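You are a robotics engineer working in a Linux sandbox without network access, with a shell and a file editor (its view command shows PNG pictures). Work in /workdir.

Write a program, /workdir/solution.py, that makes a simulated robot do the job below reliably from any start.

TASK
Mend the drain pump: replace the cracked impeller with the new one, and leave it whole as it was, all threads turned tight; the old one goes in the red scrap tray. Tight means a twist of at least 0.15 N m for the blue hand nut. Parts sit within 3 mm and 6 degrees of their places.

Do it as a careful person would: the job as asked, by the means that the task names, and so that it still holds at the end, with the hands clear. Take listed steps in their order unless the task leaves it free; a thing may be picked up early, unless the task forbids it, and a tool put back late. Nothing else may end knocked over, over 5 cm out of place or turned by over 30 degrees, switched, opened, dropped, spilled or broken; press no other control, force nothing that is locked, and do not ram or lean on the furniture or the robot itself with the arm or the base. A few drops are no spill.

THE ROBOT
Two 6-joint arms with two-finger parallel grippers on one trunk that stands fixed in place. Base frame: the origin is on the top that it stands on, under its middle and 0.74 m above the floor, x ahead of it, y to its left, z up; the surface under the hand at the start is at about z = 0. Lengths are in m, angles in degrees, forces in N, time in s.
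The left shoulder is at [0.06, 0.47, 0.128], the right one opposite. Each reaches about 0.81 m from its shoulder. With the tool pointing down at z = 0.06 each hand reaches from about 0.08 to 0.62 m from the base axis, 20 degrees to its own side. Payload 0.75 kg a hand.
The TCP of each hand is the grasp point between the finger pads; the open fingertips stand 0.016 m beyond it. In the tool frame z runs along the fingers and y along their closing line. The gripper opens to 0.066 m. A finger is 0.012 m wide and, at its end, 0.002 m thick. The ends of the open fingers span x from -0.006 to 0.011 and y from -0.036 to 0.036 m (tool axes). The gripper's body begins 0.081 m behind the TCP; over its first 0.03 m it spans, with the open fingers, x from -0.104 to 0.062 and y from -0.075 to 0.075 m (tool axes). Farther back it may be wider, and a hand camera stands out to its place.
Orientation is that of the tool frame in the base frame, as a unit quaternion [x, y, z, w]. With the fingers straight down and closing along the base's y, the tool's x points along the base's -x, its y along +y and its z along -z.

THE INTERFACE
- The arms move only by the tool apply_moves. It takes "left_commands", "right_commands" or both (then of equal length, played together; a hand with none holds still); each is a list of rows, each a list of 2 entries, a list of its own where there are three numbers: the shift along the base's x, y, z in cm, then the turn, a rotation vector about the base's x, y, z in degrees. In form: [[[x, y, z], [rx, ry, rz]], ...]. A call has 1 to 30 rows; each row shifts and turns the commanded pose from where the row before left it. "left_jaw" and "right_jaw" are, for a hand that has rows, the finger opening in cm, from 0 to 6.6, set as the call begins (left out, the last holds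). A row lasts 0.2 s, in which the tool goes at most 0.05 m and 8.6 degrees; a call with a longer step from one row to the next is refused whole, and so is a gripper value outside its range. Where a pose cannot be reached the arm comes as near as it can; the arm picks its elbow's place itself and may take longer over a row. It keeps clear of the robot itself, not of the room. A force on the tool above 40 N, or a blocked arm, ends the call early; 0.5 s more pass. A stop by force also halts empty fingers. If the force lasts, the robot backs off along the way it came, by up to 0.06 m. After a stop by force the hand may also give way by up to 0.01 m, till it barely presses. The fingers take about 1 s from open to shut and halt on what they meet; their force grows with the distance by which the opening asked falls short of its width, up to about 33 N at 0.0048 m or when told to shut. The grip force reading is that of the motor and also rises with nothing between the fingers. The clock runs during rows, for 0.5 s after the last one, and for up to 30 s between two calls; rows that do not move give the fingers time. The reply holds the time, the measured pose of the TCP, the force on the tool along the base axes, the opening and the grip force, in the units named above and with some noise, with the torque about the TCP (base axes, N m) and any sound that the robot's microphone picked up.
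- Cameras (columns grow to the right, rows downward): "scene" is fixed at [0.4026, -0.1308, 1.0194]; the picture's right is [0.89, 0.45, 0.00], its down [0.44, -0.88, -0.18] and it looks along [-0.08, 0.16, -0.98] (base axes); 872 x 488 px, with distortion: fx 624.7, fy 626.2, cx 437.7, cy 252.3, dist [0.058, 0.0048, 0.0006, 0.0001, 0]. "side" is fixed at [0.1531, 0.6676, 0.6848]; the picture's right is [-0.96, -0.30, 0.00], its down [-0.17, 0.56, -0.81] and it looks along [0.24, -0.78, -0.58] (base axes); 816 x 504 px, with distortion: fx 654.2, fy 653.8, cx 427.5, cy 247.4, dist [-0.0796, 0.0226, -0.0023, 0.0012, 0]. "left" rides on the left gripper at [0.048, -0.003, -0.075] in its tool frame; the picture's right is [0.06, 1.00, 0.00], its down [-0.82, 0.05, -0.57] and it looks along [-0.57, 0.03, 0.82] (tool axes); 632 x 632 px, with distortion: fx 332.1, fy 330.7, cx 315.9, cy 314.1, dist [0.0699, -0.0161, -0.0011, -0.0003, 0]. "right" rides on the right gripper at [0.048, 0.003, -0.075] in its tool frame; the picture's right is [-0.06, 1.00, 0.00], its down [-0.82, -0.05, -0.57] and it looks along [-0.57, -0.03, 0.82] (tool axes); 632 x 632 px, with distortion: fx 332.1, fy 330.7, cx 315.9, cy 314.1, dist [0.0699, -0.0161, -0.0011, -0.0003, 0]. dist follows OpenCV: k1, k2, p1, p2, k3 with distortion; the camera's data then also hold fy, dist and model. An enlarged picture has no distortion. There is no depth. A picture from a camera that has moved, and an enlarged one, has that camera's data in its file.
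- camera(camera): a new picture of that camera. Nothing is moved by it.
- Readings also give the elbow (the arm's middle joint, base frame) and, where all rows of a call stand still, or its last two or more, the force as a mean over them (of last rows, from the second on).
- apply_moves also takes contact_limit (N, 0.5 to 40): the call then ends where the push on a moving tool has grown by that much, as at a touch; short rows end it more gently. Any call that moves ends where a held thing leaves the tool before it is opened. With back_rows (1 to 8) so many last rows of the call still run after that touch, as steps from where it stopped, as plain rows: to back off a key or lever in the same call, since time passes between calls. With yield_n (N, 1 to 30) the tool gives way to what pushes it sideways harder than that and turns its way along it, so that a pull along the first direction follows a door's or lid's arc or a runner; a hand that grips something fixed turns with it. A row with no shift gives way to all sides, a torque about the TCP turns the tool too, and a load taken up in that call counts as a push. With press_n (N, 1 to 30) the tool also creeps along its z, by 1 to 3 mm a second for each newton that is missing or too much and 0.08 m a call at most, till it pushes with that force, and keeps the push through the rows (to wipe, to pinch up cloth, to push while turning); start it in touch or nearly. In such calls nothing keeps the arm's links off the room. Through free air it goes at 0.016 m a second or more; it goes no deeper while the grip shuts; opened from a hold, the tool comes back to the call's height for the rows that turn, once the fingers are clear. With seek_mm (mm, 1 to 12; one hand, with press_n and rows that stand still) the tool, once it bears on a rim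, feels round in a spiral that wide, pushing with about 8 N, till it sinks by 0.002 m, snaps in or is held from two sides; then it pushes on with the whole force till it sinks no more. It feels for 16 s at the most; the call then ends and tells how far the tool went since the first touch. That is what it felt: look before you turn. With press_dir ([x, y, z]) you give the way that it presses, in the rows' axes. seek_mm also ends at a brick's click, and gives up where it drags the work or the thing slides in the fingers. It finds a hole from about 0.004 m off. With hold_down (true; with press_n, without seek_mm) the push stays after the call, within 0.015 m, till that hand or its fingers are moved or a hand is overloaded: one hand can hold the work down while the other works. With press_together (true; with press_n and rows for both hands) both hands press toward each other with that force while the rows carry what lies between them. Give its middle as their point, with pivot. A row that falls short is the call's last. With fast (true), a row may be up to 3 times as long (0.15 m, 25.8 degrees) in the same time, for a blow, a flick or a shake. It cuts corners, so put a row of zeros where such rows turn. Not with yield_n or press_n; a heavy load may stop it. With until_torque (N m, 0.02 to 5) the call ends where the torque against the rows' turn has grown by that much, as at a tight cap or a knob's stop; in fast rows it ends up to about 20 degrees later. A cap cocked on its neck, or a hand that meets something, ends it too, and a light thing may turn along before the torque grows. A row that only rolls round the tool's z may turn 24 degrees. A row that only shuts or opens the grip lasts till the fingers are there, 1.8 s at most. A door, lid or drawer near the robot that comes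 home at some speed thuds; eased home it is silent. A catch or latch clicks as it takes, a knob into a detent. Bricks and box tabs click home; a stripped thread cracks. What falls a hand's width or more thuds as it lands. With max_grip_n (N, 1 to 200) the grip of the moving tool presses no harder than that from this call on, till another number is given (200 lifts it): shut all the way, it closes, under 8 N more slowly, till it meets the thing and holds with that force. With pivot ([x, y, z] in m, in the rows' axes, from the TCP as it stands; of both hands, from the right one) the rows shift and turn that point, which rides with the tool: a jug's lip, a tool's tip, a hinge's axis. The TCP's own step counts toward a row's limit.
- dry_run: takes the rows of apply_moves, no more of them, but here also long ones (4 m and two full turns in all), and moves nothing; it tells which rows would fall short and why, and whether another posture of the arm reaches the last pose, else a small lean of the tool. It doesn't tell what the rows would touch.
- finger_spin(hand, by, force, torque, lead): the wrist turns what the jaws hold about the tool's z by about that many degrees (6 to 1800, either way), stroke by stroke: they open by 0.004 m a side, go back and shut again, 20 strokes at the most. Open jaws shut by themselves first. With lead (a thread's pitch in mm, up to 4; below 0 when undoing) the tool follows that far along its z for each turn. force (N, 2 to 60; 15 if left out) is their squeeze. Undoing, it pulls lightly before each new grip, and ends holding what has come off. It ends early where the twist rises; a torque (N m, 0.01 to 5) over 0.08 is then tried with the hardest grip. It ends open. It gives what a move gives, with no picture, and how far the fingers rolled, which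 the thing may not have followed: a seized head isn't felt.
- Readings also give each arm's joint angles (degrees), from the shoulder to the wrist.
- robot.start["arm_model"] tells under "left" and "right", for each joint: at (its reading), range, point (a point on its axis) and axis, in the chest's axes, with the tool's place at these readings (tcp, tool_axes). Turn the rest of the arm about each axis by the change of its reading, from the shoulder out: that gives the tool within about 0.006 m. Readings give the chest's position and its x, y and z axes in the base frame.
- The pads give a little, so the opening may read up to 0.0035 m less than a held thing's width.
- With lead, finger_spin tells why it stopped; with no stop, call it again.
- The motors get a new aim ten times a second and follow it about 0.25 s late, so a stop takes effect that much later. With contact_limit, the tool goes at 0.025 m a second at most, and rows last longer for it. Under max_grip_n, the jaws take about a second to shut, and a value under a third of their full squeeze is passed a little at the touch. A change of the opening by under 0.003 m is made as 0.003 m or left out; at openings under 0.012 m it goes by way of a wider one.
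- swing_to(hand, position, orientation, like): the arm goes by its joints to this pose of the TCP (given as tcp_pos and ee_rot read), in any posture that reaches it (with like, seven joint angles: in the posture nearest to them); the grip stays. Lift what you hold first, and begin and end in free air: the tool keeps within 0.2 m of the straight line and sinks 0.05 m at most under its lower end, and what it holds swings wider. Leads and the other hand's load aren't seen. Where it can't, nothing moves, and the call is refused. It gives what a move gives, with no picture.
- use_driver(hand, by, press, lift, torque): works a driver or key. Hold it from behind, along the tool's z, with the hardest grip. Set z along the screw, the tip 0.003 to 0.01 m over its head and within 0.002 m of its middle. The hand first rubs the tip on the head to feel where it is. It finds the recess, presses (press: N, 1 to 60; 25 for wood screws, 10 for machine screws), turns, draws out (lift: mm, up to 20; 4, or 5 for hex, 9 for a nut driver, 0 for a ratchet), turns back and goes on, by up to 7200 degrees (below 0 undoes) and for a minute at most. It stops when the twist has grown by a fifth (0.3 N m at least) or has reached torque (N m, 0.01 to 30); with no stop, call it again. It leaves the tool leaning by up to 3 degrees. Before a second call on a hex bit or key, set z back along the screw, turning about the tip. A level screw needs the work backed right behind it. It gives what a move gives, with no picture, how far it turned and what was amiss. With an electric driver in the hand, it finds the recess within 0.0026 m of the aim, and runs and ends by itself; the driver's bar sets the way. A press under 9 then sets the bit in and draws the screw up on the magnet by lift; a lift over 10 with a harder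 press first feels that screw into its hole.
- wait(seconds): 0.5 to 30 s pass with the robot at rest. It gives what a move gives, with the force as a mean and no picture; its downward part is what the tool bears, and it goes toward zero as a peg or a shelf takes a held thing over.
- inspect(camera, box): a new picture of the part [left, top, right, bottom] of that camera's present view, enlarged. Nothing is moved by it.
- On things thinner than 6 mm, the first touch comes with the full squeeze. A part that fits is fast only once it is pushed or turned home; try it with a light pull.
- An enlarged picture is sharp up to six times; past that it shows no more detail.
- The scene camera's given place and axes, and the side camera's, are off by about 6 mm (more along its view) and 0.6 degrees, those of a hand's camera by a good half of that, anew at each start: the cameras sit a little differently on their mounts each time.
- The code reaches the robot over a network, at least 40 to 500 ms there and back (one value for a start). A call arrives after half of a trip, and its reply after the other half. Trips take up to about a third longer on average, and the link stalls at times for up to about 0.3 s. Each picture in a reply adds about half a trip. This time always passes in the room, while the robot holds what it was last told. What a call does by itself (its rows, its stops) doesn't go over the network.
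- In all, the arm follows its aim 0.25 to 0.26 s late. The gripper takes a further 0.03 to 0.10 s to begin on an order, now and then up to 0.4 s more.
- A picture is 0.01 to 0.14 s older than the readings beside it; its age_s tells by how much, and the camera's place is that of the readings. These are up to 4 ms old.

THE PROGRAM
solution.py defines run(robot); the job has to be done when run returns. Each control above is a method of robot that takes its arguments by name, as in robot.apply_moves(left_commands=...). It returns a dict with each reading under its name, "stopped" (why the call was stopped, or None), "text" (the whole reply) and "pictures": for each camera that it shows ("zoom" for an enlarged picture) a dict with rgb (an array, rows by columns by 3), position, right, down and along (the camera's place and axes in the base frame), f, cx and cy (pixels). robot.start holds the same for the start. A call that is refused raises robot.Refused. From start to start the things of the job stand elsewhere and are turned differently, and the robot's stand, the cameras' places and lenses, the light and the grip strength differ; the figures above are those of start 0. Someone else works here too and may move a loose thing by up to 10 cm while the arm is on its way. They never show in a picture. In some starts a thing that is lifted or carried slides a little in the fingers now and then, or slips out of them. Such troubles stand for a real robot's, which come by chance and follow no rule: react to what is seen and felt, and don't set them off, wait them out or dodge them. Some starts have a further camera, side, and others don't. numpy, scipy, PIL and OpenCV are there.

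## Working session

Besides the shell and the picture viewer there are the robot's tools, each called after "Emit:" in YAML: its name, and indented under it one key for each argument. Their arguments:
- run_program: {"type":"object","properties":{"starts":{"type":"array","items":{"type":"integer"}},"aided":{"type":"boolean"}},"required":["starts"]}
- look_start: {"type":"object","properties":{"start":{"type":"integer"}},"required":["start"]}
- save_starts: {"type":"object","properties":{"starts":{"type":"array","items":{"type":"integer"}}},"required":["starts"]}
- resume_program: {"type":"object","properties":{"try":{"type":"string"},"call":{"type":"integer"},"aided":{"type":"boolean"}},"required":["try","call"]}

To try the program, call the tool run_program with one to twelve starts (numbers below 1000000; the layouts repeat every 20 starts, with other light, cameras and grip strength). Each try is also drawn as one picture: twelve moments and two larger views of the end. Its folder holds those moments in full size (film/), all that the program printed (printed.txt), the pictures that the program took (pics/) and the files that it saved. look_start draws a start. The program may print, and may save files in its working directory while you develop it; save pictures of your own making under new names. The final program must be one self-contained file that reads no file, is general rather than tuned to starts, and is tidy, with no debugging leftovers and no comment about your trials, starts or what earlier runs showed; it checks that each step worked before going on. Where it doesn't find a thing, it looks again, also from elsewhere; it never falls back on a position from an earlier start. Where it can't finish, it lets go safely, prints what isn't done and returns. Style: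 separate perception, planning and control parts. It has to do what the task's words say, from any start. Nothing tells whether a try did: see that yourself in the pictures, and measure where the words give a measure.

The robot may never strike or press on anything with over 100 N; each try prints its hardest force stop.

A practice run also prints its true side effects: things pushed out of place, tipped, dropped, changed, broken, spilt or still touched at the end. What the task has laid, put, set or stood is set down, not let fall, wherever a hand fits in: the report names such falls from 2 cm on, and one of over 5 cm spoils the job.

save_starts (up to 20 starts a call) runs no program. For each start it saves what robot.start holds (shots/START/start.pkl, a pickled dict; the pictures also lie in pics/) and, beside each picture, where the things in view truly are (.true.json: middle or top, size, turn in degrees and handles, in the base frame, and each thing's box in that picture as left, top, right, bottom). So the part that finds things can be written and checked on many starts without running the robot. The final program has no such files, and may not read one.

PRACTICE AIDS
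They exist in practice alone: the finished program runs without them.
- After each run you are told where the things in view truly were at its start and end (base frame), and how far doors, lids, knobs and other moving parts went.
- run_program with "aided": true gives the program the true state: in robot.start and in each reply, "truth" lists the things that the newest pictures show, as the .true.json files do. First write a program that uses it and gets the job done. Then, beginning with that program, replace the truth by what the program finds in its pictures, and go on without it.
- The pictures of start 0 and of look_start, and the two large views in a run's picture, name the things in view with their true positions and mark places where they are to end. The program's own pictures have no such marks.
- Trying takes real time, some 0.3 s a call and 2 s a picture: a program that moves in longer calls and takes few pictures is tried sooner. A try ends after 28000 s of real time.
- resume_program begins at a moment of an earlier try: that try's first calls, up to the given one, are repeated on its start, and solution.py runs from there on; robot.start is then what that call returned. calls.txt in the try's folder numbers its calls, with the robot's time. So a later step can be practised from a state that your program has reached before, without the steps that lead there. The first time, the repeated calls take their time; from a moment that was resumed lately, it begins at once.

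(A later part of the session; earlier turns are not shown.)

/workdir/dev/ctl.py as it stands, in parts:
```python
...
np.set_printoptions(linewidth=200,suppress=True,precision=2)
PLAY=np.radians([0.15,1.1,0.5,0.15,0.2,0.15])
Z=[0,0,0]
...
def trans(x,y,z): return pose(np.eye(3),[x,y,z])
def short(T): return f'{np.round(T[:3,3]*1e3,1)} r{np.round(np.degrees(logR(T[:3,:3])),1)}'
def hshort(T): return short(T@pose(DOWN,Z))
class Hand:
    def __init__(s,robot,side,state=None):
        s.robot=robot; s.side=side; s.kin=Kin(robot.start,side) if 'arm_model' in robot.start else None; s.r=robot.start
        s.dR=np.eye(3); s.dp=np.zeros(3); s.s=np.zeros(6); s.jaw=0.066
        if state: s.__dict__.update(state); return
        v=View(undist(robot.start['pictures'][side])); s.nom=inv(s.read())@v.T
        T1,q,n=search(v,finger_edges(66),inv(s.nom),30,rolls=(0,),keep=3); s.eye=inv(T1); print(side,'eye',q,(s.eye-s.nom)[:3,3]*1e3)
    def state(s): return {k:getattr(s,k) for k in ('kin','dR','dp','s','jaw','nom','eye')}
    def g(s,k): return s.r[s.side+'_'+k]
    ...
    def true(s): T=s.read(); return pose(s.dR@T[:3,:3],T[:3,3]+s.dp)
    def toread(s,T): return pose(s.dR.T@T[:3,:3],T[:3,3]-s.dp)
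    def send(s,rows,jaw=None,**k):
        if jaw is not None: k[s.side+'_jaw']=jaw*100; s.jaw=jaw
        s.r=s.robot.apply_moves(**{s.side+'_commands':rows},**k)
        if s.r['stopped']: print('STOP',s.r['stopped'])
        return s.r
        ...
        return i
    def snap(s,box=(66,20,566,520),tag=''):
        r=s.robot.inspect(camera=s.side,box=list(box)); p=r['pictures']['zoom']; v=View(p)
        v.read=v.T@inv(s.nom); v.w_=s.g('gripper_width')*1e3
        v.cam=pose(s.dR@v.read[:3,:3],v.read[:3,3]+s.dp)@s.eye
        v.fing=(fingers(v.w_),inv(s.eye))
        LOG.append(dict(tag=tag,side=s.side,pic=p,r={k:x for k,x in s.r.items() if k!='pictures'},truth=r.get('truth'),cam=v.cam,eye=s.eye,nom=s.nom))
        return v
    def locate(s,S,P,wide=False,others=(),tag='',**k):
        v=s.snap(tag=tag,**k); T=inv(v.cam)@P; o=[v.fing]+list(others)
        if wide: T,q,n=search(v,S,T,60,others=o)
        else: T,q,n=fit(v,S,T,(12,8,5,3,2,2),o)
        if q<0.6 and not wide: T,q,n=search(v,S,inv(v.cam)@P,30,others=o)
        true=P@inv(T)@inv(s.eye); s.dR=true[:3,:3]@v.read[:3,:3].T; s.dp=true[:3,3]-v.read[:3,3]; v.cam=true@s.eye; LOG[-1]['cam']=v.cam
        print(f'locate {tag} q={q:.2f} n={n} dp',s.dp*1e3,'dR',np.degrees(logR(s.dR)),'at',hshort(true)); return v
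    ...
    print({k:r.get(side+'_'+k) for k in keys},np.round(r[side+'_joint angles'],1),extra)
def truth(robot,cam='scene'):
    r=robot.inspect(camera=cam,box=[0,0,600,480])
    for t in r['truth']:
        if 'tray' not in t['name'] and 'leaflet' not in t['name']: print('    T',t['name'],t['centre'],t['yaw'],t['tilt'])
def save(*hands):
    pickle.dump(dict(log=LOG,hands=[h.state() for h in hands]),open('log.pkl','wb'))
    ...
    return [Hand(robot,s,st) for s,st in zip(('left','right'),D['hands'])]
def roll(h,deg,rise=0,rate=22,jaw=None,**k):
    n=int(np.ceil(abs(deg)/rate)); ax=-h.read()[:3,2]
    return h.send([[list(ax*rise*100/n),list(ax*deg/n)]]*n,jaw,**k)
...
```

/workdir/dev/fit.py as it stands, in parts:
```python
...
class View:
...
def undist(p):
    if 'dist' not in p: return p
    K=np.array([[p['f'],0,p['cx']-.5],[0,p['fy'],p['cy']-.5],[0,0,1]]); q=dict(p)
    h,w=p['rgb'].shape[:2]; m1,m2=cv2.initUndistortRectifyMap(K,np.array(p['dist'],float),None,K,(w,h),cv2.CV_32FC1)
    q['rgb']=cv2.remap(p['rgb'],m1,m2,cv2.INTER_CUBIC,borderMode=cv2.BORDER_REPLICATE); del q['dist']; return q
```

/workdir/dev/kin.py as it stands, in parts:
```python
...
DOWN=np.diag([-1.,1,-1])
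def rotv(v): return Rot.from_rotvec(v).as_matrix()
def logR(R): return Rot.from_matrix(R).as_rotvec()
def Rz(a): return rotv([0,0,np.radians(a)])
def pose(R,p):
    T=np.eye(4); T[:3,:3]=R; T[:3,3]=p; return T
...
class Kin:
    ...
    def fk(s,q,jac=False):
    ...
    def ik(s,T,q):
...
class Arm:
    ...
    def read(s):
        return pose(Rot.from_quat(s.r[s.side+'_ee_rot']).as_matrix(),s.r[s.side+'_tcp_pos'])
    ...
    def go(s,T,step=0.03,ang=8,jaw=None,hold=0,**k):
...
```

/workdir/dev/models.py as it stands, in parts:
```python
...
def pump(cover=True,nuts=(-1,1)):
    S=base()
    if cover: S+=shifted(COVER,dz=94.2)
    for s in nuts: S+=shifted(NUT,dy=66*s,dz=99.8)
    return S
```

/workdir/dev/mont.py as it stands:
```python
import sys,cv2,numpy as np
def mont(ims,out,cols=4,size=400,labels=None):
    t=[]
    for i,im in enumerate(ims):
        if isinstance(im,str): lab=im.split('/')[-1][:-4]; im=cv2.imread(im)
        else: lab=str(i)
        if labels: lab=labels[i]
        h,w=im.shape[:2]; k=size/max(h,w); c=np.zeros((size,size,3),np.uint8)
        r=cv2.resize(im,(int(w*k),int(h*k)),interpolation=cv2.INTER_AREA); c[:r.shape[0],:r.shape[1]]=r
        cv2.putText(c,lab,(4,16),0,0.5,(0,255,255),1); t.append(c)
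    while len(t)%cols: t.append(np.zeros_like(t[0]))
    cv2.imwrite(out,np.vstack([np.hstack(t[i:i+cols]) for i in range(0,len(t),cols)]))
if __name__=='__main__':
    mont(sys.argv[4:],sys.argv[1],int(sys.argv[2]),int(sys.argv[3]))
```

```bash
cd /workdir; d=$(ls -d runs/* | tail -1); echo $d; grep -v -e sieve -e "new imp" -e cover -e "0.034, 0.113" $d/printed.txt; tail -3 $d/calls.txt
```

```text
runs/007_start5
locate  q=0.84 n=366 dp [1.54 1.41 0.45] dR [ 0.42  0.28 -3.4 ] at [286.7 165.7 131.5] r[-1.   0.2  0.6]
back [248.  142.4 130.4] r[  3.8  -0.7 140.6] [-11.4, -4.4, 4.3]
STOP stopped in row 1 (left hand): the arm was blocked (hand on something outside); the commanded pose is now the measured one
(0.0, 24.0) [266.1 152.7 130.6] r[  4.5   2.6 138.6]
turned [261.7 157.5 128.6] r[  1.8   3.3 102.9] [-16.6, -5.0, 10.8] [-0.1, 0.02, 0.02] 0.0 155.5
pull 3.2 [-17.3, 0.9, -7.4] 0.0 17.86621618270874
    T blue hand nut [0.28, 0.166, 0.113] 11.0 0
back [283.6 165.8 130.3] r[  4.4  -2.1 144.5] [4.4, -6.0, 1.2]
(0.0264, 33.2) [279.4 166.3 125.5] r[  4.4  -1.6 144.7]
turned [280.9 165.9 128.5] r[  4.8   1.5 102.9] [3.8, -6.0, 2.0] [-0.02, 0.01, -0.03] 0.0261 172.1
pull 1.2 [-0.9, 0.1, -27.2] 0.0261 15.345014333724976
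    T blue hand nut [0.28, 0.166, 0.115] 104.0 0
back [282.3 163.9 130.1] r[  4.5  -2.8 144.3] [4.7, -7.0, 1.3]
(0.0261, 33.1) [280.  165.8 127.4] r[  4.4  -2.4 143.9]
turned [281.2 165.7 130.5] r[  5.9   1.4 102.6] [1.0, 1.9, 1.7] [0.22, 0.05, -0.04] 0.0261 186.8
pull 0.1 [1.3, -1.5, -11.6] 0.0261 11.946772575378418
    T blue hand nut [0.28, 0.166, 0.115] 68.0 0
back [278.3 162.5 131.1] r[  5.5  -2.9 144.4] [4.1, -6.4, 1.2]
(0.0261, 32.5) [280.  165.9 130.1] r[  5.3  -3.  144.6]
turned [281.5 165.3 134.9] r[  6.9   1.1 102.1] [2.8, 0.8, 2.2] [0.23, 0.09, -0.03] 0.0261 202.9
pull 0.1 [0.7, 3.4, -13.1] 0.0261 10.914293050765991
    T blue hand nut [0.28, 0.166, 0.116] 32.0 0
back [279.6 160.5 133.9] r[  6.7  -3.4 144.6] [4.4, -6.3, 0.9]
(0.0261, 33.2) [280.1 165.8 129.4] r[  6.2  -3.2 144.9]
turned [281.2 164.9 132.7] r[  6.6   0.7 102.5] [6.7, -6.8, 2.8] [0.08, 0.02, -0.03] 0.0261 218.6
pull 0.2 [1.2, -0.5, -24.1] 0.0261 9.793656826019287
    T blue hand nut [0.28, 0.166, 0.117] -3.0 0
back [281.2 161.8 134.5] r[  6.6  -4.3 144.2] [4.2, -5.6, -0.1]
(0.0261, 32.9) [278.9 166.7 130.7] r[  6.6  -4.1 144.5]
turned [281.  166.1 133.8] r[  7.    0.5 102.2] [5.3, -7.6, 3.5] [0.04, -0.01, -0.03] 0.0261 234.4
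pull 0.3 [0.7, -2.4, -24.3] 0.0261 9.593353509902954
    T blue hand nut [0.28, 0.166, 0.118] -40.0 0
back [282.5 163.6 135.1] r[  7.2  -4.7 144.5] [4.6, -6.7, 0.2]
(0.0261, 33.6) [279.5 165.7 131.3] r[  7.1  -4.6 144.1]
turned [281.6 164.1 137.4] r[  7.8   0.4 102.6] [5.4, -4.3, 3.1] [0.15, 0.11, 0.01] 0.0261 249.1
pull 0.1 [4.4, -2.0, -4.7] 0.0257 9.055922031402588
    T blue hand nut [0.28, 0.166, 0.12] -76.0 2
back [280.2 162.7 136.7] r[  8.   -4.4 143.7] [2.5, -4.7, 0.7]
(0.0257, 32.5) [280.6 164.7 134. ] r[  7.8  -4.  143.7]
turned [281.5 160.7 145.2] r[  6.9   1.5 102.5] [4.3, -6.7, 9.1] [0.14, 0.13, -0.12] 0.0257 263.9
pull 0.3 [1.2, -0.8, -0.9] 0.0257 9.30784821510315
    T blue hand nut [0.279, 0.163, 0.132] -114.0 5
back [281.4 161.8 143.3] r[  7.7  -3.1 144.7] [3.1, -3.8, 6.6]
STOP stopped in row 1 (left hand): the force on the tool passed its limit at 43 N (the readings are from after the stop); the commanded pose is now the measured one
(0.0, 25.4) [276.9 162.7 142.6] r[  7.   -1.1 144.2]
turned [277.8 162.1 141.6] r[  6.9   2.  103. ] [2.1, -2.6, 2.4] [0.04, 0.09, 0.01] 0.0 280.0
pull 2.9 [-0.3, 0.2, -3.9] 0.0 12.871618747711182
    T blue hand nut [0.27, 0.141, 0.113] 173.0 90
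147 281.3 s inspect
148 282.5 s apply_moves
149 283.9 s apply_moves
```

```bash
cd /workdir; cat > solution.py <<'EOF'
import sys; sys.path.insert(0,'/workdir/dev')
from kin import *
np.set_printoptions(linewidth=200,suppress=True,precision=2)
def run(robot):
    L=Arm(robot,'left'); R=Arm(robot,'right')
    R.go(pose(DOWN,[0.25,-0.3,0.3]))
    L.go(pose(DOWN,[0.28,0.166,0.21]))
    K=L.kin; qc=K.ik(L.cmd,L.q()); H=L.cmd.copy()
    sg=np.radians([1,2.5,-2,1,1,1])
    def off(tag): print(tag,L.r['time'],'cmd-q',np.degrees(K.ik(L.cmd,L.q())-K.ik(L.read(),L.q())),'dp',(L.read()-L.cmd)[:3,3]*1e3,L.r['left_contact_force'],L.r['left_joint angles'][6])
    def probe(tag):
        e=[]
        for s in (1,-1,1,-1):
            q=qc+s*sg; L.go(K.fk(q),step=0.004); e.append(np.degrees(q-K.ik(L.read(),L.q())))
        e=np.array(e); print(tag,'bias',e.mean(0),'half',(e[0]+e[2]-e[1]-e[3])/4,'rep',np.abs(e[:2]-e[2:]).mean(0))
        L.go(H)
    def raw(rows,**k): L.r=robot.apply_moves(left_commands=rows,**k)
    probe('first'); probe('again')
    for i in range(3): raw([[[0.004,0,0],[0,0,0]]]*30)
    raw([[[-0.36,0,0],[0,0,0]]]); probe('tiny shift')
    for i in range(2): raw([[[0,0,0],[0.03,0,0]]]*30)
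    raw([[[0,0,0],[-1.8,0,0]]]); probe('tiny turn')
    for rate in (8,15,23):
        for d in (-200,300,-300,200):
            n=int(np.ceil(abs(d)/rate)); rows=[[[0,0,0],[0,0,d/n]]]*n
            while rows: raw(rows[:30]); rows=rows[30:]
            L.cmd[:3,:3]=Rz(d)@L.cmd[:3,:3]; off(f'roll {rate} {d}')
        probe('rolled')
    for i in range(3):
        L.go(pose(DOWN,[0.2,0.3,0.15]),step=0.045); off('far'); L.go(H,step=0.045); off('back')
    probe('travelled')
    for i in range(5): raw([[[0,0,0],[0,0,0]]]*10); off('hold')
    probe('held')
    raw([[[0,0,-0.2],[0,0,0]]]*5,contact_limit=20); print(L.r['stopped']); raw([[[0,0,1],[0,0,0]]]); probe('contact_limit')
    raw([[[0,0,0],[0,0,0]]],left_jaw=0); raw([[[0,0,0],[0,0,0]]],left_jaw=6); probe('jaw')
    raw([[[0,0,0],[0,0,-10]]]*5,until_torque=0.3); print(L.r['stopped']); raw([[[0,0,0],[0,0,10]]]*5); probe('until')
EOF
```

```text
(no output)
```

Emit:
run_program:
  starts: [5]

```text
start 5: the program ran to its end; ended at 247 s after 100 calls; force stops 0; side effects: none; picture: runs/008_start5/film.png
truly, at the start (base frame, m): new impeller middle [0.169, -0.043, 0.014], turned -121.0 degrees; fluff sieve middle [0.28, 0.1, 0.103], turned -90.0 degrees; pump cover middle [0.28, 0.1, 0.121], turned -90.0 degrees; blue hand nut middle [0.28, 0.166, 0.113], turned -90.0 degrees; blue hand nut middle [0.28, 0.034, 0.113], turned -90.0 degrees; red scrap tray top [0.28, -0.24, 0.003], turned -90.0 degrees; red scrap tray middle [0.28, -0.24, 0.018], turned -90.0 degrees; leaflet middle [0.571, 0.014, 0.133], turned -95.0 degrees
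truly, at the end (base frame, m): new impeller middle [0.169, -0.043, 0.014], turned -121.0 degrees; fluff sieve middle [0.28, 0.1, 0.103], turned -90.0 degrees; pump cover middle [0.28, 0.1, 0.121], turned -90.0 degrees; blue hand nut middle [0.28, 0.166, 0.113], turned -90.0 degrees; blue hand nut middle [0.28, 0.034, 0.113], turned -90.0 degrees; red scrap tray top [0.28, -0.24, 0.003], turned -90.0 degrees; red scrap tray middle [0.28, -0.24, 0.018], turned -90.0 degrees; leaflet middle [0.571, 0.014, 0.133], turned -95.0 degrees
2 cmd-q [-0.2  -0.16  0.63 -0.36 -1.16  0.16] dp [-2.9 -0.3  2.3] [3.1, -3.5, 2.1] 53.9
rolled bias [-0.23 -0.18  0.2  -0.29 -0.85 -0.22] half [ 0.2   1.22 -0.72  0.11  0.3   0.23] rep [0.03 0.11 0.2  0.12 0.28 0.03]
roll 23 -200 146.1 cmd-q [-0.31  0.23  0.55  0.09 -1.83 -1.08] dp [-4.1  2.8  4.4] [-2.6, 4.7, -2.1] -144.8
roll 23 300 149.7 cmd-q [-0.72 -0.07  0.5   0.63 -1.19 -0.24] dp [-3.3  0.3  2.2] [0.2, 0.2, 0.9] 154.2
roll 23 -300 153.3 cmd-q [-0.4  -0.09  0.93  0.24 -2.05 -1.29] dp [-3.5  1.9  4.3] [-0.5, 1.7, -0.5] -144.7
roll 23 200 156.0 cmd-q [-0.17 -0.08  0.64 -0.3  -0.92  0.41] dp [-2.2 -0.7  2.8] [2.3, -2.6, 2.6] 53.6
rolled bias [-0.37 -0.36  0.56 -0.2  -1.1  -0.28] half [ 0.25  1.21 -0.73  0.07  0.44  0.25] rep [0.05 0.15 0.36 0.12 0.44 0.05]
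far 166.9 cmd-q [-1.66 -0.37  1.25 -0.08 -1.52 -1.53] dp [-4.7 -4.8  4.9] [2.0, -4.1, 1.7] 52.0
back 168.6 cmd-q [-0.64  1.11 -0.88 -0.07 -0.13 -0.52] dp [-6.7  1.8  2.6] [-3.1, 4.8, -3.1] 54.6
far 170.2 cmd-q [-1.08 -0.11  0.93 -0.08 -1.46 -0.95] dp [-3.8 -2.3  4.3] [2.3, -3.7, 1.7] 51.4
back 171.9 cmd-q [-0.16  0.96 -0.74 -0.07 -0.13 -0.04] dp [-3.7  3.   2.4] [-3.3, 5.4, -2.8] 54.1
far 173.6 cmd-q [-0.81  0.03  1.37 -0.07 -2.05 -0.68] dp [-3.  -1.6  7.1] [1.9, -3.9, 1.4] 51.1
back 175.2 cmd-q [-0.53  1.39 -0.59 -0.07 -0.7  -0.42] dp [-6.9  3.3  5.9] [-3.2, 4.2, -2.9] 54.5
travelled bias [-0.33 -0.23  0.31 -0.31 -0.89 -0.46] half [ 0.18  1.2  -0.64  0.06  0.32  0.19] rep [0.09 0.06 0.22 0.15 0.4  0.16]
hold 187.4 cmd-q [-0.18  0.64 -0.02 -0.03 -0.79 -0.29] dp [-3.2  2.3  4.1] [-2.7, 3.8, -2.3] 54.3
hold 190.3 cmd-q [-0.18  0.64  0.02 -0.09 -0.73 -0.29] dp [-3.2  1.9  4.3] [-1.6, 3.2, -1.6] 54.3
hold 193.1 cmd-q [-0.2   0.6   0.12 -0.09 -0.78 -0.32] dp [-3.2  1.6  4.5] [-1.6, 3.3, -0.8] 54.4
hold 195.9 cmd-q [-0.23  0.55  0.17 -0.09 -0.79 -0.23] dp [-3.2  1.3  4.5] [-1.6, 2.9, -1.2] 54.4
hold 198.8 cmd-q [-0.25  0.52  0.21 -0.09 -0.8  -0.25] dp [-3.2  1.1  4.5] [-1.4, 2.3, 0.0] 54.4
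held bias [-0.22 -0.45  0.7  -0.32 -1.13 -0.19] half [ 0.15  1.22 -0.72  0.11  0.42  0.21] rep [0.06 0.06 0.07 0.11 0.27 0.23]
None
contact_limit bias [-0.31 -0.46  0.69 -0.27 -1.09 -0.31] half [ 0.25  1.35 -0.99  0.16  0.59  0.28] rep [0.2  0.12 0.06 0.14 0.05 0.2 ]
jaw bias [-0.28 -0.5   0.88 -0.26 -1.11 -0.27] half [ 0.12  1.09 -0.55  0.18  0.32  0.15] rep [0.08 0.09 0.31 0.25 0.28 0.08]
None
until bias [-0.25 -0.55  0.94 -0.49 -1.08 -0.23] half [ 0.12  1.12 -0.64  0.23  0.41  0.14] rep [0.16 0.17 0.32 0.09 0.15 0.16]
```

```bash
cd /workdir; d=$(ls -d runs/* | tail -1); echo $d; head -22 $d/printed.txt
```

```text
runs/008_start5
first bias [ 0.15 -0.3   0.23 -0.01 -0.84  0.2 ] half [ 0.18  1.23 -0.8   0.16  0.41  0.22] rep [0.1  0.32 0.33 0.05 0.3  0.1 ]
again bias [ 0.04 -0.24  0.17 -0.01 -0.71  0.24] half [ 0.19  1.11 -0.62  0.19  0.36  0.19] rep [0.1  0.14 0.24 0.09 0.26 0.17]
tiny shift bias [-0.27 -0.   -0.03 -0.16 -0.77 -0.04] half [ 0.14  1.3  -0.84  0.21  0.41  0.17] rep [0.24 0.2  0.13 0.37 0.08 0.25]
tiny turn bias [-0.24  0.01 -0.14 -0.18 -0.65 -0.15] half [ 0.12  1.13 -0.7   0.21  0.34  0.12] rep [0.11 0.04 0.18 0.1  0.37 0.17]
roll 8 -200 83.5 cmd-q [-0.48  0.16  0.63  0.33 -1.93 -0.79] dp [-4.3  2.6  4.4] [-3.2, 2.9, -1.1] -145.2
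roll 8 300 92.8 cmd-q [-0.62  0.01  0.43  0.41 -1.13 -0.13] dp [-3.5  0.4  2.3] [-0.1, -0.2, 0.3] 154.2
roll 8 -300 102.0 cmd-q [-0.47  0.    0.64  0.25 -2.02 -1.02] dp [-4.5  2.5  3.4] [-3.1, 5.0, -3.4] -144.9
roll 8 200 107.8 cmd-q [-0.2   0.    0.28 -0.26 -0.9   0.16] dp [-3.   0.4  1.5] [2.9, -3.2, 2.1] 53.9
rolled bias [-0.36 -0.07  0.09 -0.13 -0.82 -0.24] half [ 0.18  1.1  -0.62  0.2   0.35  0.21] rep [0.05 0.08 0.17 0.15 0.09 0.06]
roll 15 -200 120.8 cmd-q [-0.39  0.    0.85  0.08 -2.07 -1.16] dp [-4.2  2.   4.5] [-2.8, 4.9, -2.4] -144.8
roll 15 300 125.8 cmd-q [-0.7  -0.16  0.56  0.41 -1.1  -0.37] dp [-3.4 -0.6  1.9] [0.8, 0.0, -0.1] 154.4
roll 15 -300 130.6 cmd-q [-0.46 -0.19  0.94  0.24 -2.3  -1.24] dp [-4.2  2.2  3.8] [-2.7, 4.1, -2.5] -144.7
roll 15 200 134.2 cmd-q [-0.2  -0.16  0.63 -0.36 -1.16  0.16] dp [-2.9 -0.3  2.3] [3.1, -3.5, 2.1] 53.9
rolled bias [-0.23 -0.18  0.2  -0.29 -0.85 -0.22] half [ 0.2   1.22 -0.72  0.11  0.3   0.23] rep [0.03 0.11 0.2  0.12 0.28 0.03]
roll 23 -200 146.1 cmd-q [-0.31  0.23  0.55  0.09 -1.83 -1.08] dp [-4.1  2.8  4.4] [-2.6, 4.7, -2.1] -144.8
roll 23 300 149.7 cmd-q [-0.72 -0.07  0.5   0.63 -1.19 -0.24] dp [-3.3  0.3  2.2] [0.2, 0.2, 0.9] 154.2
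roll 23 -300 153.3 cmd-q [-0.4  -0.09  0.93  0.24 -2.05 -1.29] dp [-3.5  1.9  4.3] [-0.5, 1.7, -0.5] -144.7
roll 23 200 156.0 cmd-q [-0.17 -0.08  0.64 -0.3  -0.92  0.41] dp [-2.2 -0.7  2.8] [2.3, -2.6, 2.6] 53.6
rolled bias [-0.37 -0.36  0.56 -0.2  -1.1  -0.28] half [ 0.25  1.21 -0.73  0.07  0.44  0.25] rep [0.05 0.15 0.36 0.12 0.44 0.05]
far 166.9 cmd-q [-1.66 -0.37  1.25 -0.08 -1.52 -1.53] dp [-4.7 -4.8  4.9] [2.0, -4.1, 1.7] 52.0
back 168.6 cmd-q [-0.64  1.11 -0.88 -0.07 -0.13 -0.52] dp [-6.7  1.8  2.6] [-3.1, 4.8, -3.1] 54.6
far 170.2 cmd-q [-1.08 -0.11  0.93 -0.08 -1.46 -0.95] dp [-3.8 -2.3  4.3] [2.3, -3.7, 1.7] 51.4
```

```bash
cd /workdir/dev; cat > t7.py <<'EOF'
import pickle,glob,numpy as np
from kin import *
np.set_printoptions(linewidth=200,suppress=True,precision=2)
for n in (0,5):
    log=pickle.load(open(f'../runs/005_start{n}/log.pkl','rb'))[:58]; K=Kin(pickle.load(open(f'../shots/{n}/start.pkl','rb')),'left')
    E=np.degrees([l[1]-l[2] for l in log]); W=np.array([np.r_[l[3],l[4]] for l in log]); Js=[K.fk(l[2],True)[1] for l in log]
    tau=np.array([Jm.T@w for Jm,w in zip(Js,W)]); tf=np.array([Jm[:3].T@w[:3] for Jm,w in zip(Js,W)])
    for name,t in (('full',tau),('force only',tf)):
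        print(name)
        for j in range(6):
            A=np.c_[E[:,j],np.ones(len(E))]; c=np.linalg.lstsq(A,t[:,j],rcond=None)[0]; print('  J',j+1,c,'corr',np.corrcoef(E[:,j],t[:,j])[0,1].round(2),'range',t[:,j].min().round(2),t[:,j].max().round(2))
    print(Js[0])
EOF
python3 t7.py
```

```text
full
  J 1 [-0.52  0.04] corr -0.33 range -0.52 0.68
  J 2 [0.24 0.22] corr 0.33 range -1.33 1.28
  J 3 [-3.01  0.38] corr -0.82 range -2.89 2.99
  J 4 [-0.31  0.03] corr -0.5 range -0.3 0.35
  J 5 [2.57 2.03] corr 0.51 range -2.02 1.81
  J 6 [-0.06  0.01] corr -0.36 range -0.08 0.08
force only
  J 1 [-0.6   0.04] corr -0.39 range -0.51 0.68
  J 2 [0.27 0.23] corr 0.34 range -1.48 1.43
  J 3 [-3.09  0.38] corr -0.81 range -3.0 3.08
  J 4 [-0.2   0.02] corr -0.38 range -0.23 0.28
  J 5 [2.63 2.06] corr 0.5 range -2.13 1.9
  J 6 [ 0. -0.] corr 0.73 range -0.0 0.0
[[-0.39  0.05 -0.09 -0.17 -0.1  -0.  ]
 [-0.24 -0.07  0.15 -0.1   0.17  0.  ]
 [-0.   -0.46 -0.3  -0.    0.    0.  ]
 [ 0.    0.85  0.85 -0.52  0.85  0.  ]
 [ 0.    0.53  0.53  0.85  0.53 -0.01]
 [-1.    0.   -0.   -0.09  0.    1.  ]]
full
  J 1 [-0.6   0.06] corr -0.39 range -0.46 0.65
  J 2 [0.25 0.35] corr 0.44 range -1.19 1.37
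  J 3 [-2.97 -0.41] corr -0.89 range -2.93 2.89
  J 4 [-0.32  0.02] corr -0.42 range -0.26 0.34
  J 5 [3.16 1.23] corr 0.81 range -2.06 1.66
  J 6 [-0.03 -0.  ] corr -0.32 range -0.05 0.05
force only
  J 1 [-0.65  0.05] corr -0.42 range -0.45 0.63
  J 2 [0.31 0.39] corr 0.47 range -1.38 1.52
  J 3 [-3.1  -0.42] corr -0.89 range -3.08 3.04
  J 4 [-0.19  0.02] corr -0.31 range -0.22 0.28
  J 5 [3.34 1.32] corr 0.8 range -2.21 1.84
  J 6 [ 0. -0.] corr 0.92 range -0.0 0.0
[[-0.39  0.05 -0.09 -0.17 -0.1  -0.  ]
 [-0.24 -0.07  0.15 -0.1   0.17  0.  ]
 [-0.   -0.46 -0.3   0.   -0.   -0.  ]
 [ 0.    0.85  0.85 -0.52  0.85 -0.  ]
 [ 0.    0.52  0.52  0.85  0.52  0.  ]
 [-1.    0.   -0.   -0.08 -0.    1.  ]]
```

```bash
cd /workdir/dev; python3 - <<'EOF'
s=open('ctl.py').read()
a=s.index("    def send(s,rows"); b=s.index("    def snap(s,")
s=s[:a]+'''    def send(s,poses,jaw=None,**k):
        if jaw is not None: k[s.side+'_jaw']=jaw*100; s.jaw=jaw
        rows=[]; C=s.cmd; ends=[]
        for N in poses:
            d=(N[:3,3]-C[:3,3])*100; w=np.degrees(logR(N[:3,:3]@C[:3,:3].T)); 
            pure=np.linalg.norm(np.cross(w,C[:3,2]))<0.05
            n=int(max(1,np.ceil(np.linalg.norm(d)/4.8),np.ceil(np.linalg.norm(w)/(23.5 if pure else 8.4))))
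            for i in range(n):
                d=np.round((N[:3,3]-C[:3,3])*100/(n-i),2); w=np.round(np.degrees(logR(N[:3,:3]@C[:3,:3].T))/(n-i),2)
                C=pose(rotv(np.radians(w))@C[:3,:3],C[:3,3]+d/100); rows.append([d.tolist(),w.tolist()]); ends.append(C)
        for i in range(0,len(rows),30):
            s.r=s.robot.apply_moves(**{s.side+'_commands':rows[i:i+30]},**k); s.cmd=ends[:i+30][-1]
            if s.r['stopped']:
                print('STOP',s.r['stopped']); s.cmd=s.read(); break
        return s.r
    def grip(s,jaw,n=1,**k):
        s.send([s.cmd]*n,jaw,**k); return s.g('gripper_width'),s.g('finger_force')
    def lag(s): q=s.q(); return s.kin.ik(s.cmd,q)-q-s.bias
    def relax(s,**k): return s.send([s.kin.fk(s.q()+s.bias)],**k)
    def go(s,T,step=0.03,ang=6,jaw=None,learn=True,tol=0.1,**k):
        A=s.read(); B=s.toread(T); d=B[:3,3]-A[:3,3]; w=logR(B[:3,:3]@A[:3,:3].T)
        n=int(max(1,np.ceil(np.linalg.norm(d)/step),np.ceil(np.degrees(np.linalg.norm(w))/ang)))
        q0=q=s.q(); poses=[]; sl=np.clip(s.lag(),-.6*PLAY,.6*PLAY); anchor=q.copy(); way=np.zeros(6)
        for i in range(1,n+1):
            q=s.kin.ik(pose(rotv(w*i/n)@A[:3,:3],A[:3,3]+d*i/n),q)
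            mv=np.abs(q-anchor)>np.radians(tol)*np.array([.5,.7,1,1,1,1]); way=np.where(mv,np.sign(q-anchor),way); sl=np.where(mv,way*PLAY,sl); anchor=np.where(mv,q,anchor)
            poses.append(s.kin.fk(anchor+sl+s.bias))
        s.send(poses,jaw,**k)
        if learn and not s.r['stopped']:
            lag=s.lag(); moved=(way!=0)&(np.abs(s.q()-q0)>np.radians(0.1))
            s.bias=s.bias+0.6*np.where(moved,lag-way*PLAY,lag-np.clip(lag,-.7*PLAY,.7*PLAY))
        return s.r
    def settle(s,T,tol=0.0006,ztol=0.0015,n=8,verbose=False):
        for i in range(n):
            C=s.true(); e=T[:3,3]-C[:3,3]; a=np.degrees(np.linalg.norm(logR(T[:3,:3]@C[:3,:3].T)))
            if verbose: print('   settle',i,e*1e3,round(a,2),np.degrees(s.kin.ik(s.toread(T),s.q())-s.q()),np.degrees(s.bias))
            if np.hypot(*e[:2])<tol and abs(e[2])<ztol and a<0.8: break
            s.go(T)
        return i
    def roll(s,deg,rise=0,rate=22,**k):
        n=int(np.ceil(abs(deg)/rate)); C=s.cmd
        return s.send([trans(0,0,rise*i/n)@C@pose(Rz(-deg*i/n),Z) for i in range(1,n+1)],**k)
    def j6(s): return s.g('joint angles')[6]
    def upright(s,xyz):
        R=s.true()[:3,:3]@DOWN; return pose(Rz(np.degrees(np.arctan2(R[1,0]-R[0,1],R[0,0]+R[1,1])))@DOWN,xyz)
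'''+s[b:]
s=s.replace("s.s=np.zeros(6); s.jaw=0.066","s.bias=np.radians([0,-0.4,0.1,0,-0.7,0]); s.jaw=0.066")
s=s.replace("        v=View(undist(robot.start","        s.cmd=pose(DOWN,s.read()[:3,3])\n        v=View(undist(robot.start")
s=s.replace("('kin','dR','dp','s','jaw','nom','eye')","('kin','dR','dp','bias','cmd','jaw','nom','eye')")
s=s.replace("PLAY=np.radians([0.15,1.1,0.5,0.15,0.2,0.15])","PLAY=np.radians([0.15,1.1,0.55,0.13,0.28,0.15])")
s=s.replace("def hshort(T): return short(T@pose(DOWN,Z))","def hshort(T): return f'{np.round(T[:3,3]*1e3,1)} lean{np.round(np.degrees(T[:2,2]),1)} yaw{np.degrees(np.arctan2(-T[0,1],T[1,1])):.0f}'")
s=s[:s.index("def roll(h,deg")]
s=s.replace("def truth(robot,cam='scene'):","def truth(robot,only='',cam='scene'):").replace("if 'tray' not in t['name'] and","if only in t['name'] and 'tray' not in t['name'] and")
s+='''
def unscrew(L,c):
    for k in range(12):
        L.roll(-162-L.j6()); b=hshort(L.true())
        n=L.settle(L.upright(c+[0,0,0.0009*k]),tol=0.001,ztol=0.002,n=4)
        g=L.grip(0,max_grip_n=200); L.relax(); a=hshort(L.true())
        L.roll(162-L.j6(),0.0009)
        z0=L.true()[2,3]; t=hshort(L.true()); f=L.g('contact_force'); L.go(trans(0,0,0.005)@L.true(),learn=False)
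        dz=L.true()[2,3]-z0; print(k,'back',b,n,'held',a,g,'turned',t,f,'pull',round(dz*1e3,1),L.g('contact_force'),L.g('gripper_width'))
        if dz>0.0025: return True
        L.relax(); L.grip(0.042)
'''
open('ctl.py','w').write(s)
EOF
cat > ../solution.py <<'EOF'
import sys; sys.path.insert(0,'/workdir/dev')
from ctl import *
def run(robot):
    L=Hand(robot,'left'); R=Hand(robot,'right')
    R.go(pose(DOWN,[0.25,-0.3,0.3]))
    P=trans(0.28,0.1,0); S=pump()
    at=lambda x,y,z,yaw=0: P@pose(Rz(yaw)@DOWN,np.array([x,y,z])*1e-3)
    L.go(at(-30,0,220)); L.locate(S,P,True)
    L.go(at(0,66,160),jaw=0.042); L.locate(S,P)
    L.settle(at(0,66,145),verbose=True)
    L.go(at(0,66,125),step=0.01); L.settle(at(0,66,125),verbose=True); L.locate(S,P)
    unscrew(L,at(0,66,125)[:3,3])
    truth(robot,'nut')
    L.go(trans(0,0,0.03)@L.true(),step=0.005); print(hshort(L.true()))
    L.go(at(0,66,165,50)); L.go(at(0,66,165,0)); L.snap(tag='nut held'); truth(robot,'nut')
    L.go(at(0,66,150,0)); L.snap(tag='nut held'); L.snap(tag='nut held',box=(220,140,440,360))
    L.grip(0)
    save(L,R)
EOF
```

```text
(no output)
```

Emit:
run_program:
  starts: [5]
  aided: true

```text
start 5: the program ran to its end; ended at 129 s after 81 calls; force stops 0; side effects: dp nut0 is still touched; picture: runs/009_start5/film.png
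truly, at the start (base frame, m): new impeller middle [0.169, -0.043, 0.014], turned -121.0 degrees; fluff sieve middle [0.28, 0.1, 0.103], turned -90.0 degrees; pump cover middle [0.28, 0.1, 0.121], turned -90.0 degrees; blue hand nut middle [0.28, 0.166, 0.113], turned -90.0 degrees; blue hand nut middle [0.28, 0.034, 0.113], turned -90.0 degrees; red scrap tray top [0.28, -0.24, 0.003], turned -90.0 degrees; red scrap tray middle [0.28, -0.24, 0.018], turned -90.0 degrees; leaflet middle [0.571, 0.014, 0.133], turned -95.0 degrees
truly, at the end (base frame, m): new impeller middle [0.169, -0.043, 0.014], turned -121.0 degrees; fluff sieve middle [0.28, 0.1, 0.103], turned -90.0 degrees; pump cover middle [0.28, 0.1, 0.121], turned -90.0 degrees; blue hand nut middle [0.278, 0.169, 0.138], turned -106.0 degrees; blue hand nut middle [0.28, 0.034, 0.113], turned -90.0 degrees; red scrap tray top [0.28, -0.24, 0.003], turned -90.0 degrees; red scrap tray middle [0.28, -0.24, 0.018], turned -90.0 degrees; leaflet middle [0.571, 0.014, 0.133], turned -95.0 degrees
8 [-0.05  0.99  1.99 -0.07 -2.56  0.18] [ 0.14 -0.26  0.05 -0.04 -0.73  0.19]
   settle 1 [-0.23 -1.06 -1.32] 0.39 [ 0.21  0.42 -0.28 -0.17  0.22  0.26] [ 0.26 -0.01 -0.12 -0.04 -0.6   0.37]
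   settle 2 [-0.23 -0.06  0.38] 0.15 [-0.01 -0.05 -0.01  0.09  0.04 -0.15] [ 0.26 -0.04 -0.13  0.01 -0.57  0.29]
   settle 0 [ 0.97 -0.36 -0.22] 0.27 [-0.07  0.01  0.03 -0.04 -0.29 -0.17] [ 0.26 -0.03 -0.1  -0.01 -0.75  0.16]
   settle 1 [ 1.17 -0.46  0.88] 0.5 [-0.05  0.04 -0.23 -0.11  0.04  0.45] [ 0.2  -0.03 -0.1  -0.01 -0.73  0.43]
   settle 2 [ 0.17 -0.26  0.48] 0.25 [ 0.   -0.03 -0.06 -0.01 -0.    0.24] [ 0.18 -0.03 -0.13 -0.02 -0.74  0.57]
locate  q=0.89 n=475 dp [1.59 1.17 0.35] dR [ 0.44 -0.05 -3.42] at [279.7 165.7 124.8] lean[-0.1 -0.1] yaw-0
0 back [281.4 165.2 127.7] lean[0.3 0.4] yaw142 3 held [279.5 166.7 124.4] lean[ 0.1 -0.1] yaw143 (0.0267, 32.9) turned [279.9 167.3 125.2] lean[ 0.5 -0.4] yaw104 [0.2, 0.2, 0.0] pull 0.1 [3.5, -2.6, -17.3] 0.0267
1 back [279.1 168.5 124.8] lean[ 0.4 -0.2] yaw141 1 held [279.7 166.3 125.1] lean[-0.1  0.3] yaw141 (0.0267, 33.1) turned [280.  166.7 125.8] lean[-0.1 -0.1] yaw104 [-0.6, 1.5, -3.9] pull 1.2 [0.5, -1.2, -22.5] 0.0271
2 back [279.6 167.7 127.1] lean[-0.4  0.2] yaw142 1 held [280.2 165.9 127.5] lean[-0.  -0.1] yaw142 (0.0267, 32.5) turned [280.1 166.2 128. ] lean[ 0.2 -0.3] yaw104 [-1.9, 3.5, -8.4] pull 0.5 [-0.5, -0.9, -25.3] 0.0271
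3 back [279.6 167.7 128.3] lean[0.  0.1] yaw141 1 held [281.4 164.8 127.9] lean[0.2 0.1] yaw141 (0.0267, 33.7) turned [280.6 164.5 128.5] lean[ 0.4 -0.1] yaw103 [0.6, 0.9, -2.9] pull 0.1 [2.0, -0.9, -21.7] 0.0267
4 back [279.5 165.8 128.8] lean[-0.   0.2] yaw141 0 held [280.4 165.6 129. ] lean[0.3 0.1] yaw141 (0.0267, 32.4) turned [280.1 165.6 129.7] lean[ 0.4 -0.2] yaw104 [-0.1, 0.8, -3.9] pull 1.7 [0.7, 1.7, -24.7] 0.0271
5 back [278.9 167.4 129. ] lean[0.4 0.3] yaw141 3 held [279.9 166.2 129. ] lean[-0. -0.] yaw141 (0.0264, 32.4) turned [280.1 166.5 129.7] lean[ 0.3 -0.4] yaw104 [-1.2, 0.3, 1.4] pull 0.5 [-1.4, 0.3, -20.7] 0.0264
6 back [281.7 168.6 129.8] lean[ 0.1 -0.2] yaw141 3 held [280.1 166.2 129. ] lean[ 0.3 -0.4] yaw141 (0.0257, 33.2) turned [280.  166.5 129.5] lean[ 0.9 -0.7] yaw104 [-0.1, 1.6, -0.5] pull 6.6 [-0.1, 0.1, -4.2] 0.0257
    T blue hand nut [0.281, 0.166, 0.126] -1.0 1
    T blue hand nut [0.28, 0.034, 0.113] -90.0 0
[282.2 164.6 167.6] lean[ 1.4 -1.1] yaw104
    T blue hand nut [0.28, 0.166, 0.155] -105.0 0
    T blue hand nut [0.28, 0.034, 0.113] -90.0 0
```

```bash
cd /workdir; d=$(ls -d runs/* | tail -1); echo $d; head -24 $d/printed.txt; tail -1 $d/calls.txt; python3 dev/mont.py v/m.png 3 632 $(ls $d/pics/*zoom.png | tail -4 | sed 2d)
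```

```text
runs/009_start5
left eye 1.0 [-2.99 -2.06  0.3 ]
right eye 1.0 [-1.59 -0.76  7.1 ]
locate  q=0.86 n=976 dp [2.33 2.38 1.31] dR [ 0.39  0.   -3.15] at [252.8 103.8 219.1] lean[-0.   0.6] yaw-3
locate  q=0.88 n=552 dp [1.83 1.76 0.42] dR [ 0.41 -0.06 -3.33] at [279.5 166.6 161.1] lean[ 0.  -0.5] yaw-0
   settle 0 [  0.47   0.34 -16.62] 0.48 [-0.05  0.99  1.99 -0.07 -2.56  0.18] [ 0.14 -0.26  0.05 -0.04 -0.73  0.19]
   settle 1 [-0.23 -1.06 -1.32] 0.39 [ 0.21  0.42 -0.28 -0.17  0.22  0.26] [ 0.26 -0.01 -0.12 -0.04 -0.6   0.37]
   settle 2 [-0.23 -0.06  0.38] 0.15 [-0.01 -0.05 -0.01  0.09  0.04 -0.15] [ 0.26 -0.04 -0.13  0.01 -0.57  0.29]
   settle 0 [ 0.97 -0.36 -0.22] 0.27 [-0.07  0.01  0.03 -0.04 -0.29 -0.17] [ 0.26 -0.03 -0.1  -0.01 -0.75  0.16]
   settle 1 [ 1.17 -0.46  0.88] 0.5 [-0.05  0.04 -0.23 -0.11  0.04  0.45] [ 0.2  -0.03 -0.1  -0.01 -0.73  0.43]
   settle 2 [ 0.17 -0.26  0.48] 0.25 [ 0.   -0.03 -0.06 -0.01 -0.    0.24] [ 0.18 -0.03 -0.13 -0.02 -0.74  0.57]
locate  q=0.89 n=475 dp [1.59 1.17 0.35] dR [ 0.44 -0.05 -3.42] at [279.7 165.7 124.8] lean[-0.1 -0.1] yaw-0
0 back [281.4 165.2 127.7] lean[0.3 0.4] yaw142 3 held [279.5 166.7 124.4] lean[ 0.1 -0.1] yaw143 (0.0267, 32.9) turned [279.9 167.3 125.2] lean[ 0.5 -0.4] yaw104 [0.2, 0.2, 0.0] pull 0.1 [3.5, -2.6, -17.3] 0.0267
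1 back [279.1 168.5 124.8] lean[ 0.4 -0.2] yaw141 1 held [279.7 166.3 125.1] lean[-0.1  0.3] yaw141 (0.0267, 33.1) turned [280.  166.7 125.8] lean[-0.1 -0.1] yaw104 [-0.6, 1.5, -3.9] pull 1.2 [0.5, -1.2, -22.5] 0.0271
2 back [279.6 167.7 127.1] lean[-0.4  0.2] yaw142 1 held [280.2 165.9 127.5] lean[-0.  -0.1] yaw142 (0.0267, 32.5) turned [280.1 166.2 128. ] lean[ 0.2 -0.3] yaw104 [-1.9, 3.5, -8.4] pull 0.5 [-0.5, -0.9, -25.3] 0.0271
3 back [279.6 167.7 128.3] lean[0.  0.1] yaw141 1 held [281.4 164.8 127.9] lean[0.2 0.1] yaw141 (0.0267, 33.7) turned [280.6 164.5 128.5] lean[ 0.4 -0.1] yaw103 [0.6, 0.9, -2.9] pull 0.1 [2.0, -0.9, -21.7] 0.0267
4 back [279.5 165.8 128.8] lean[-0.   0.2] yaw141 0 held [280.4 165.6 129. ] lean[0.3 0.1] yaw141 (0.0267, 32.4) turned [280.1 165.6 129.7] lean[ 0.4 -0.2] yaw104 [-0.1, 0.8, -3.9] pull 1.7 [0.7, 1.7, -24.7] 0.0271
5 back [278.9 167.4 129. ] lean[0.4 0.3] yaw141 3 held [279.9 166.2 129. ] lean[-0. -0.] yaw141 (0.0264, 32.4) turned [280.1 166.5 129.7] lean[ 0.3 -0.4] yaw104 [-1.2, 0.3, 1.4] pull 0.5 [-1.4, 0.3, -20.7] 0.0264
6 back [281.7 168.6 129.8] lean[ 0.1 -0.2] yaw141 3 held [280.1 166.2 129. ] lean[ 0.3 -0.4] yaw141 (0.0257, 33.2) turned [280.  166.5 129.5] lean[ 0.9 -0.7] yaw104 [-0.1, 1.6, -0.5] pull 6.6 [-0.1, 0.1, -4.2] 0.0257
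    T blue hand nut [0.281, 0.166, 0.126] -1.0 1
    T blue hand nut [0.28, 0.034, 0.113] -90.0 0
[282.2 164.6 167.6] lean[ 1.4 -1.1] yaw104
    T blue hand nut [0.28, 0.166, 0.155] -105.0 0
    T blue hand nut [0.28, 0.034, 0.113] -90.0 0
81 128.6 s apply_moves
```

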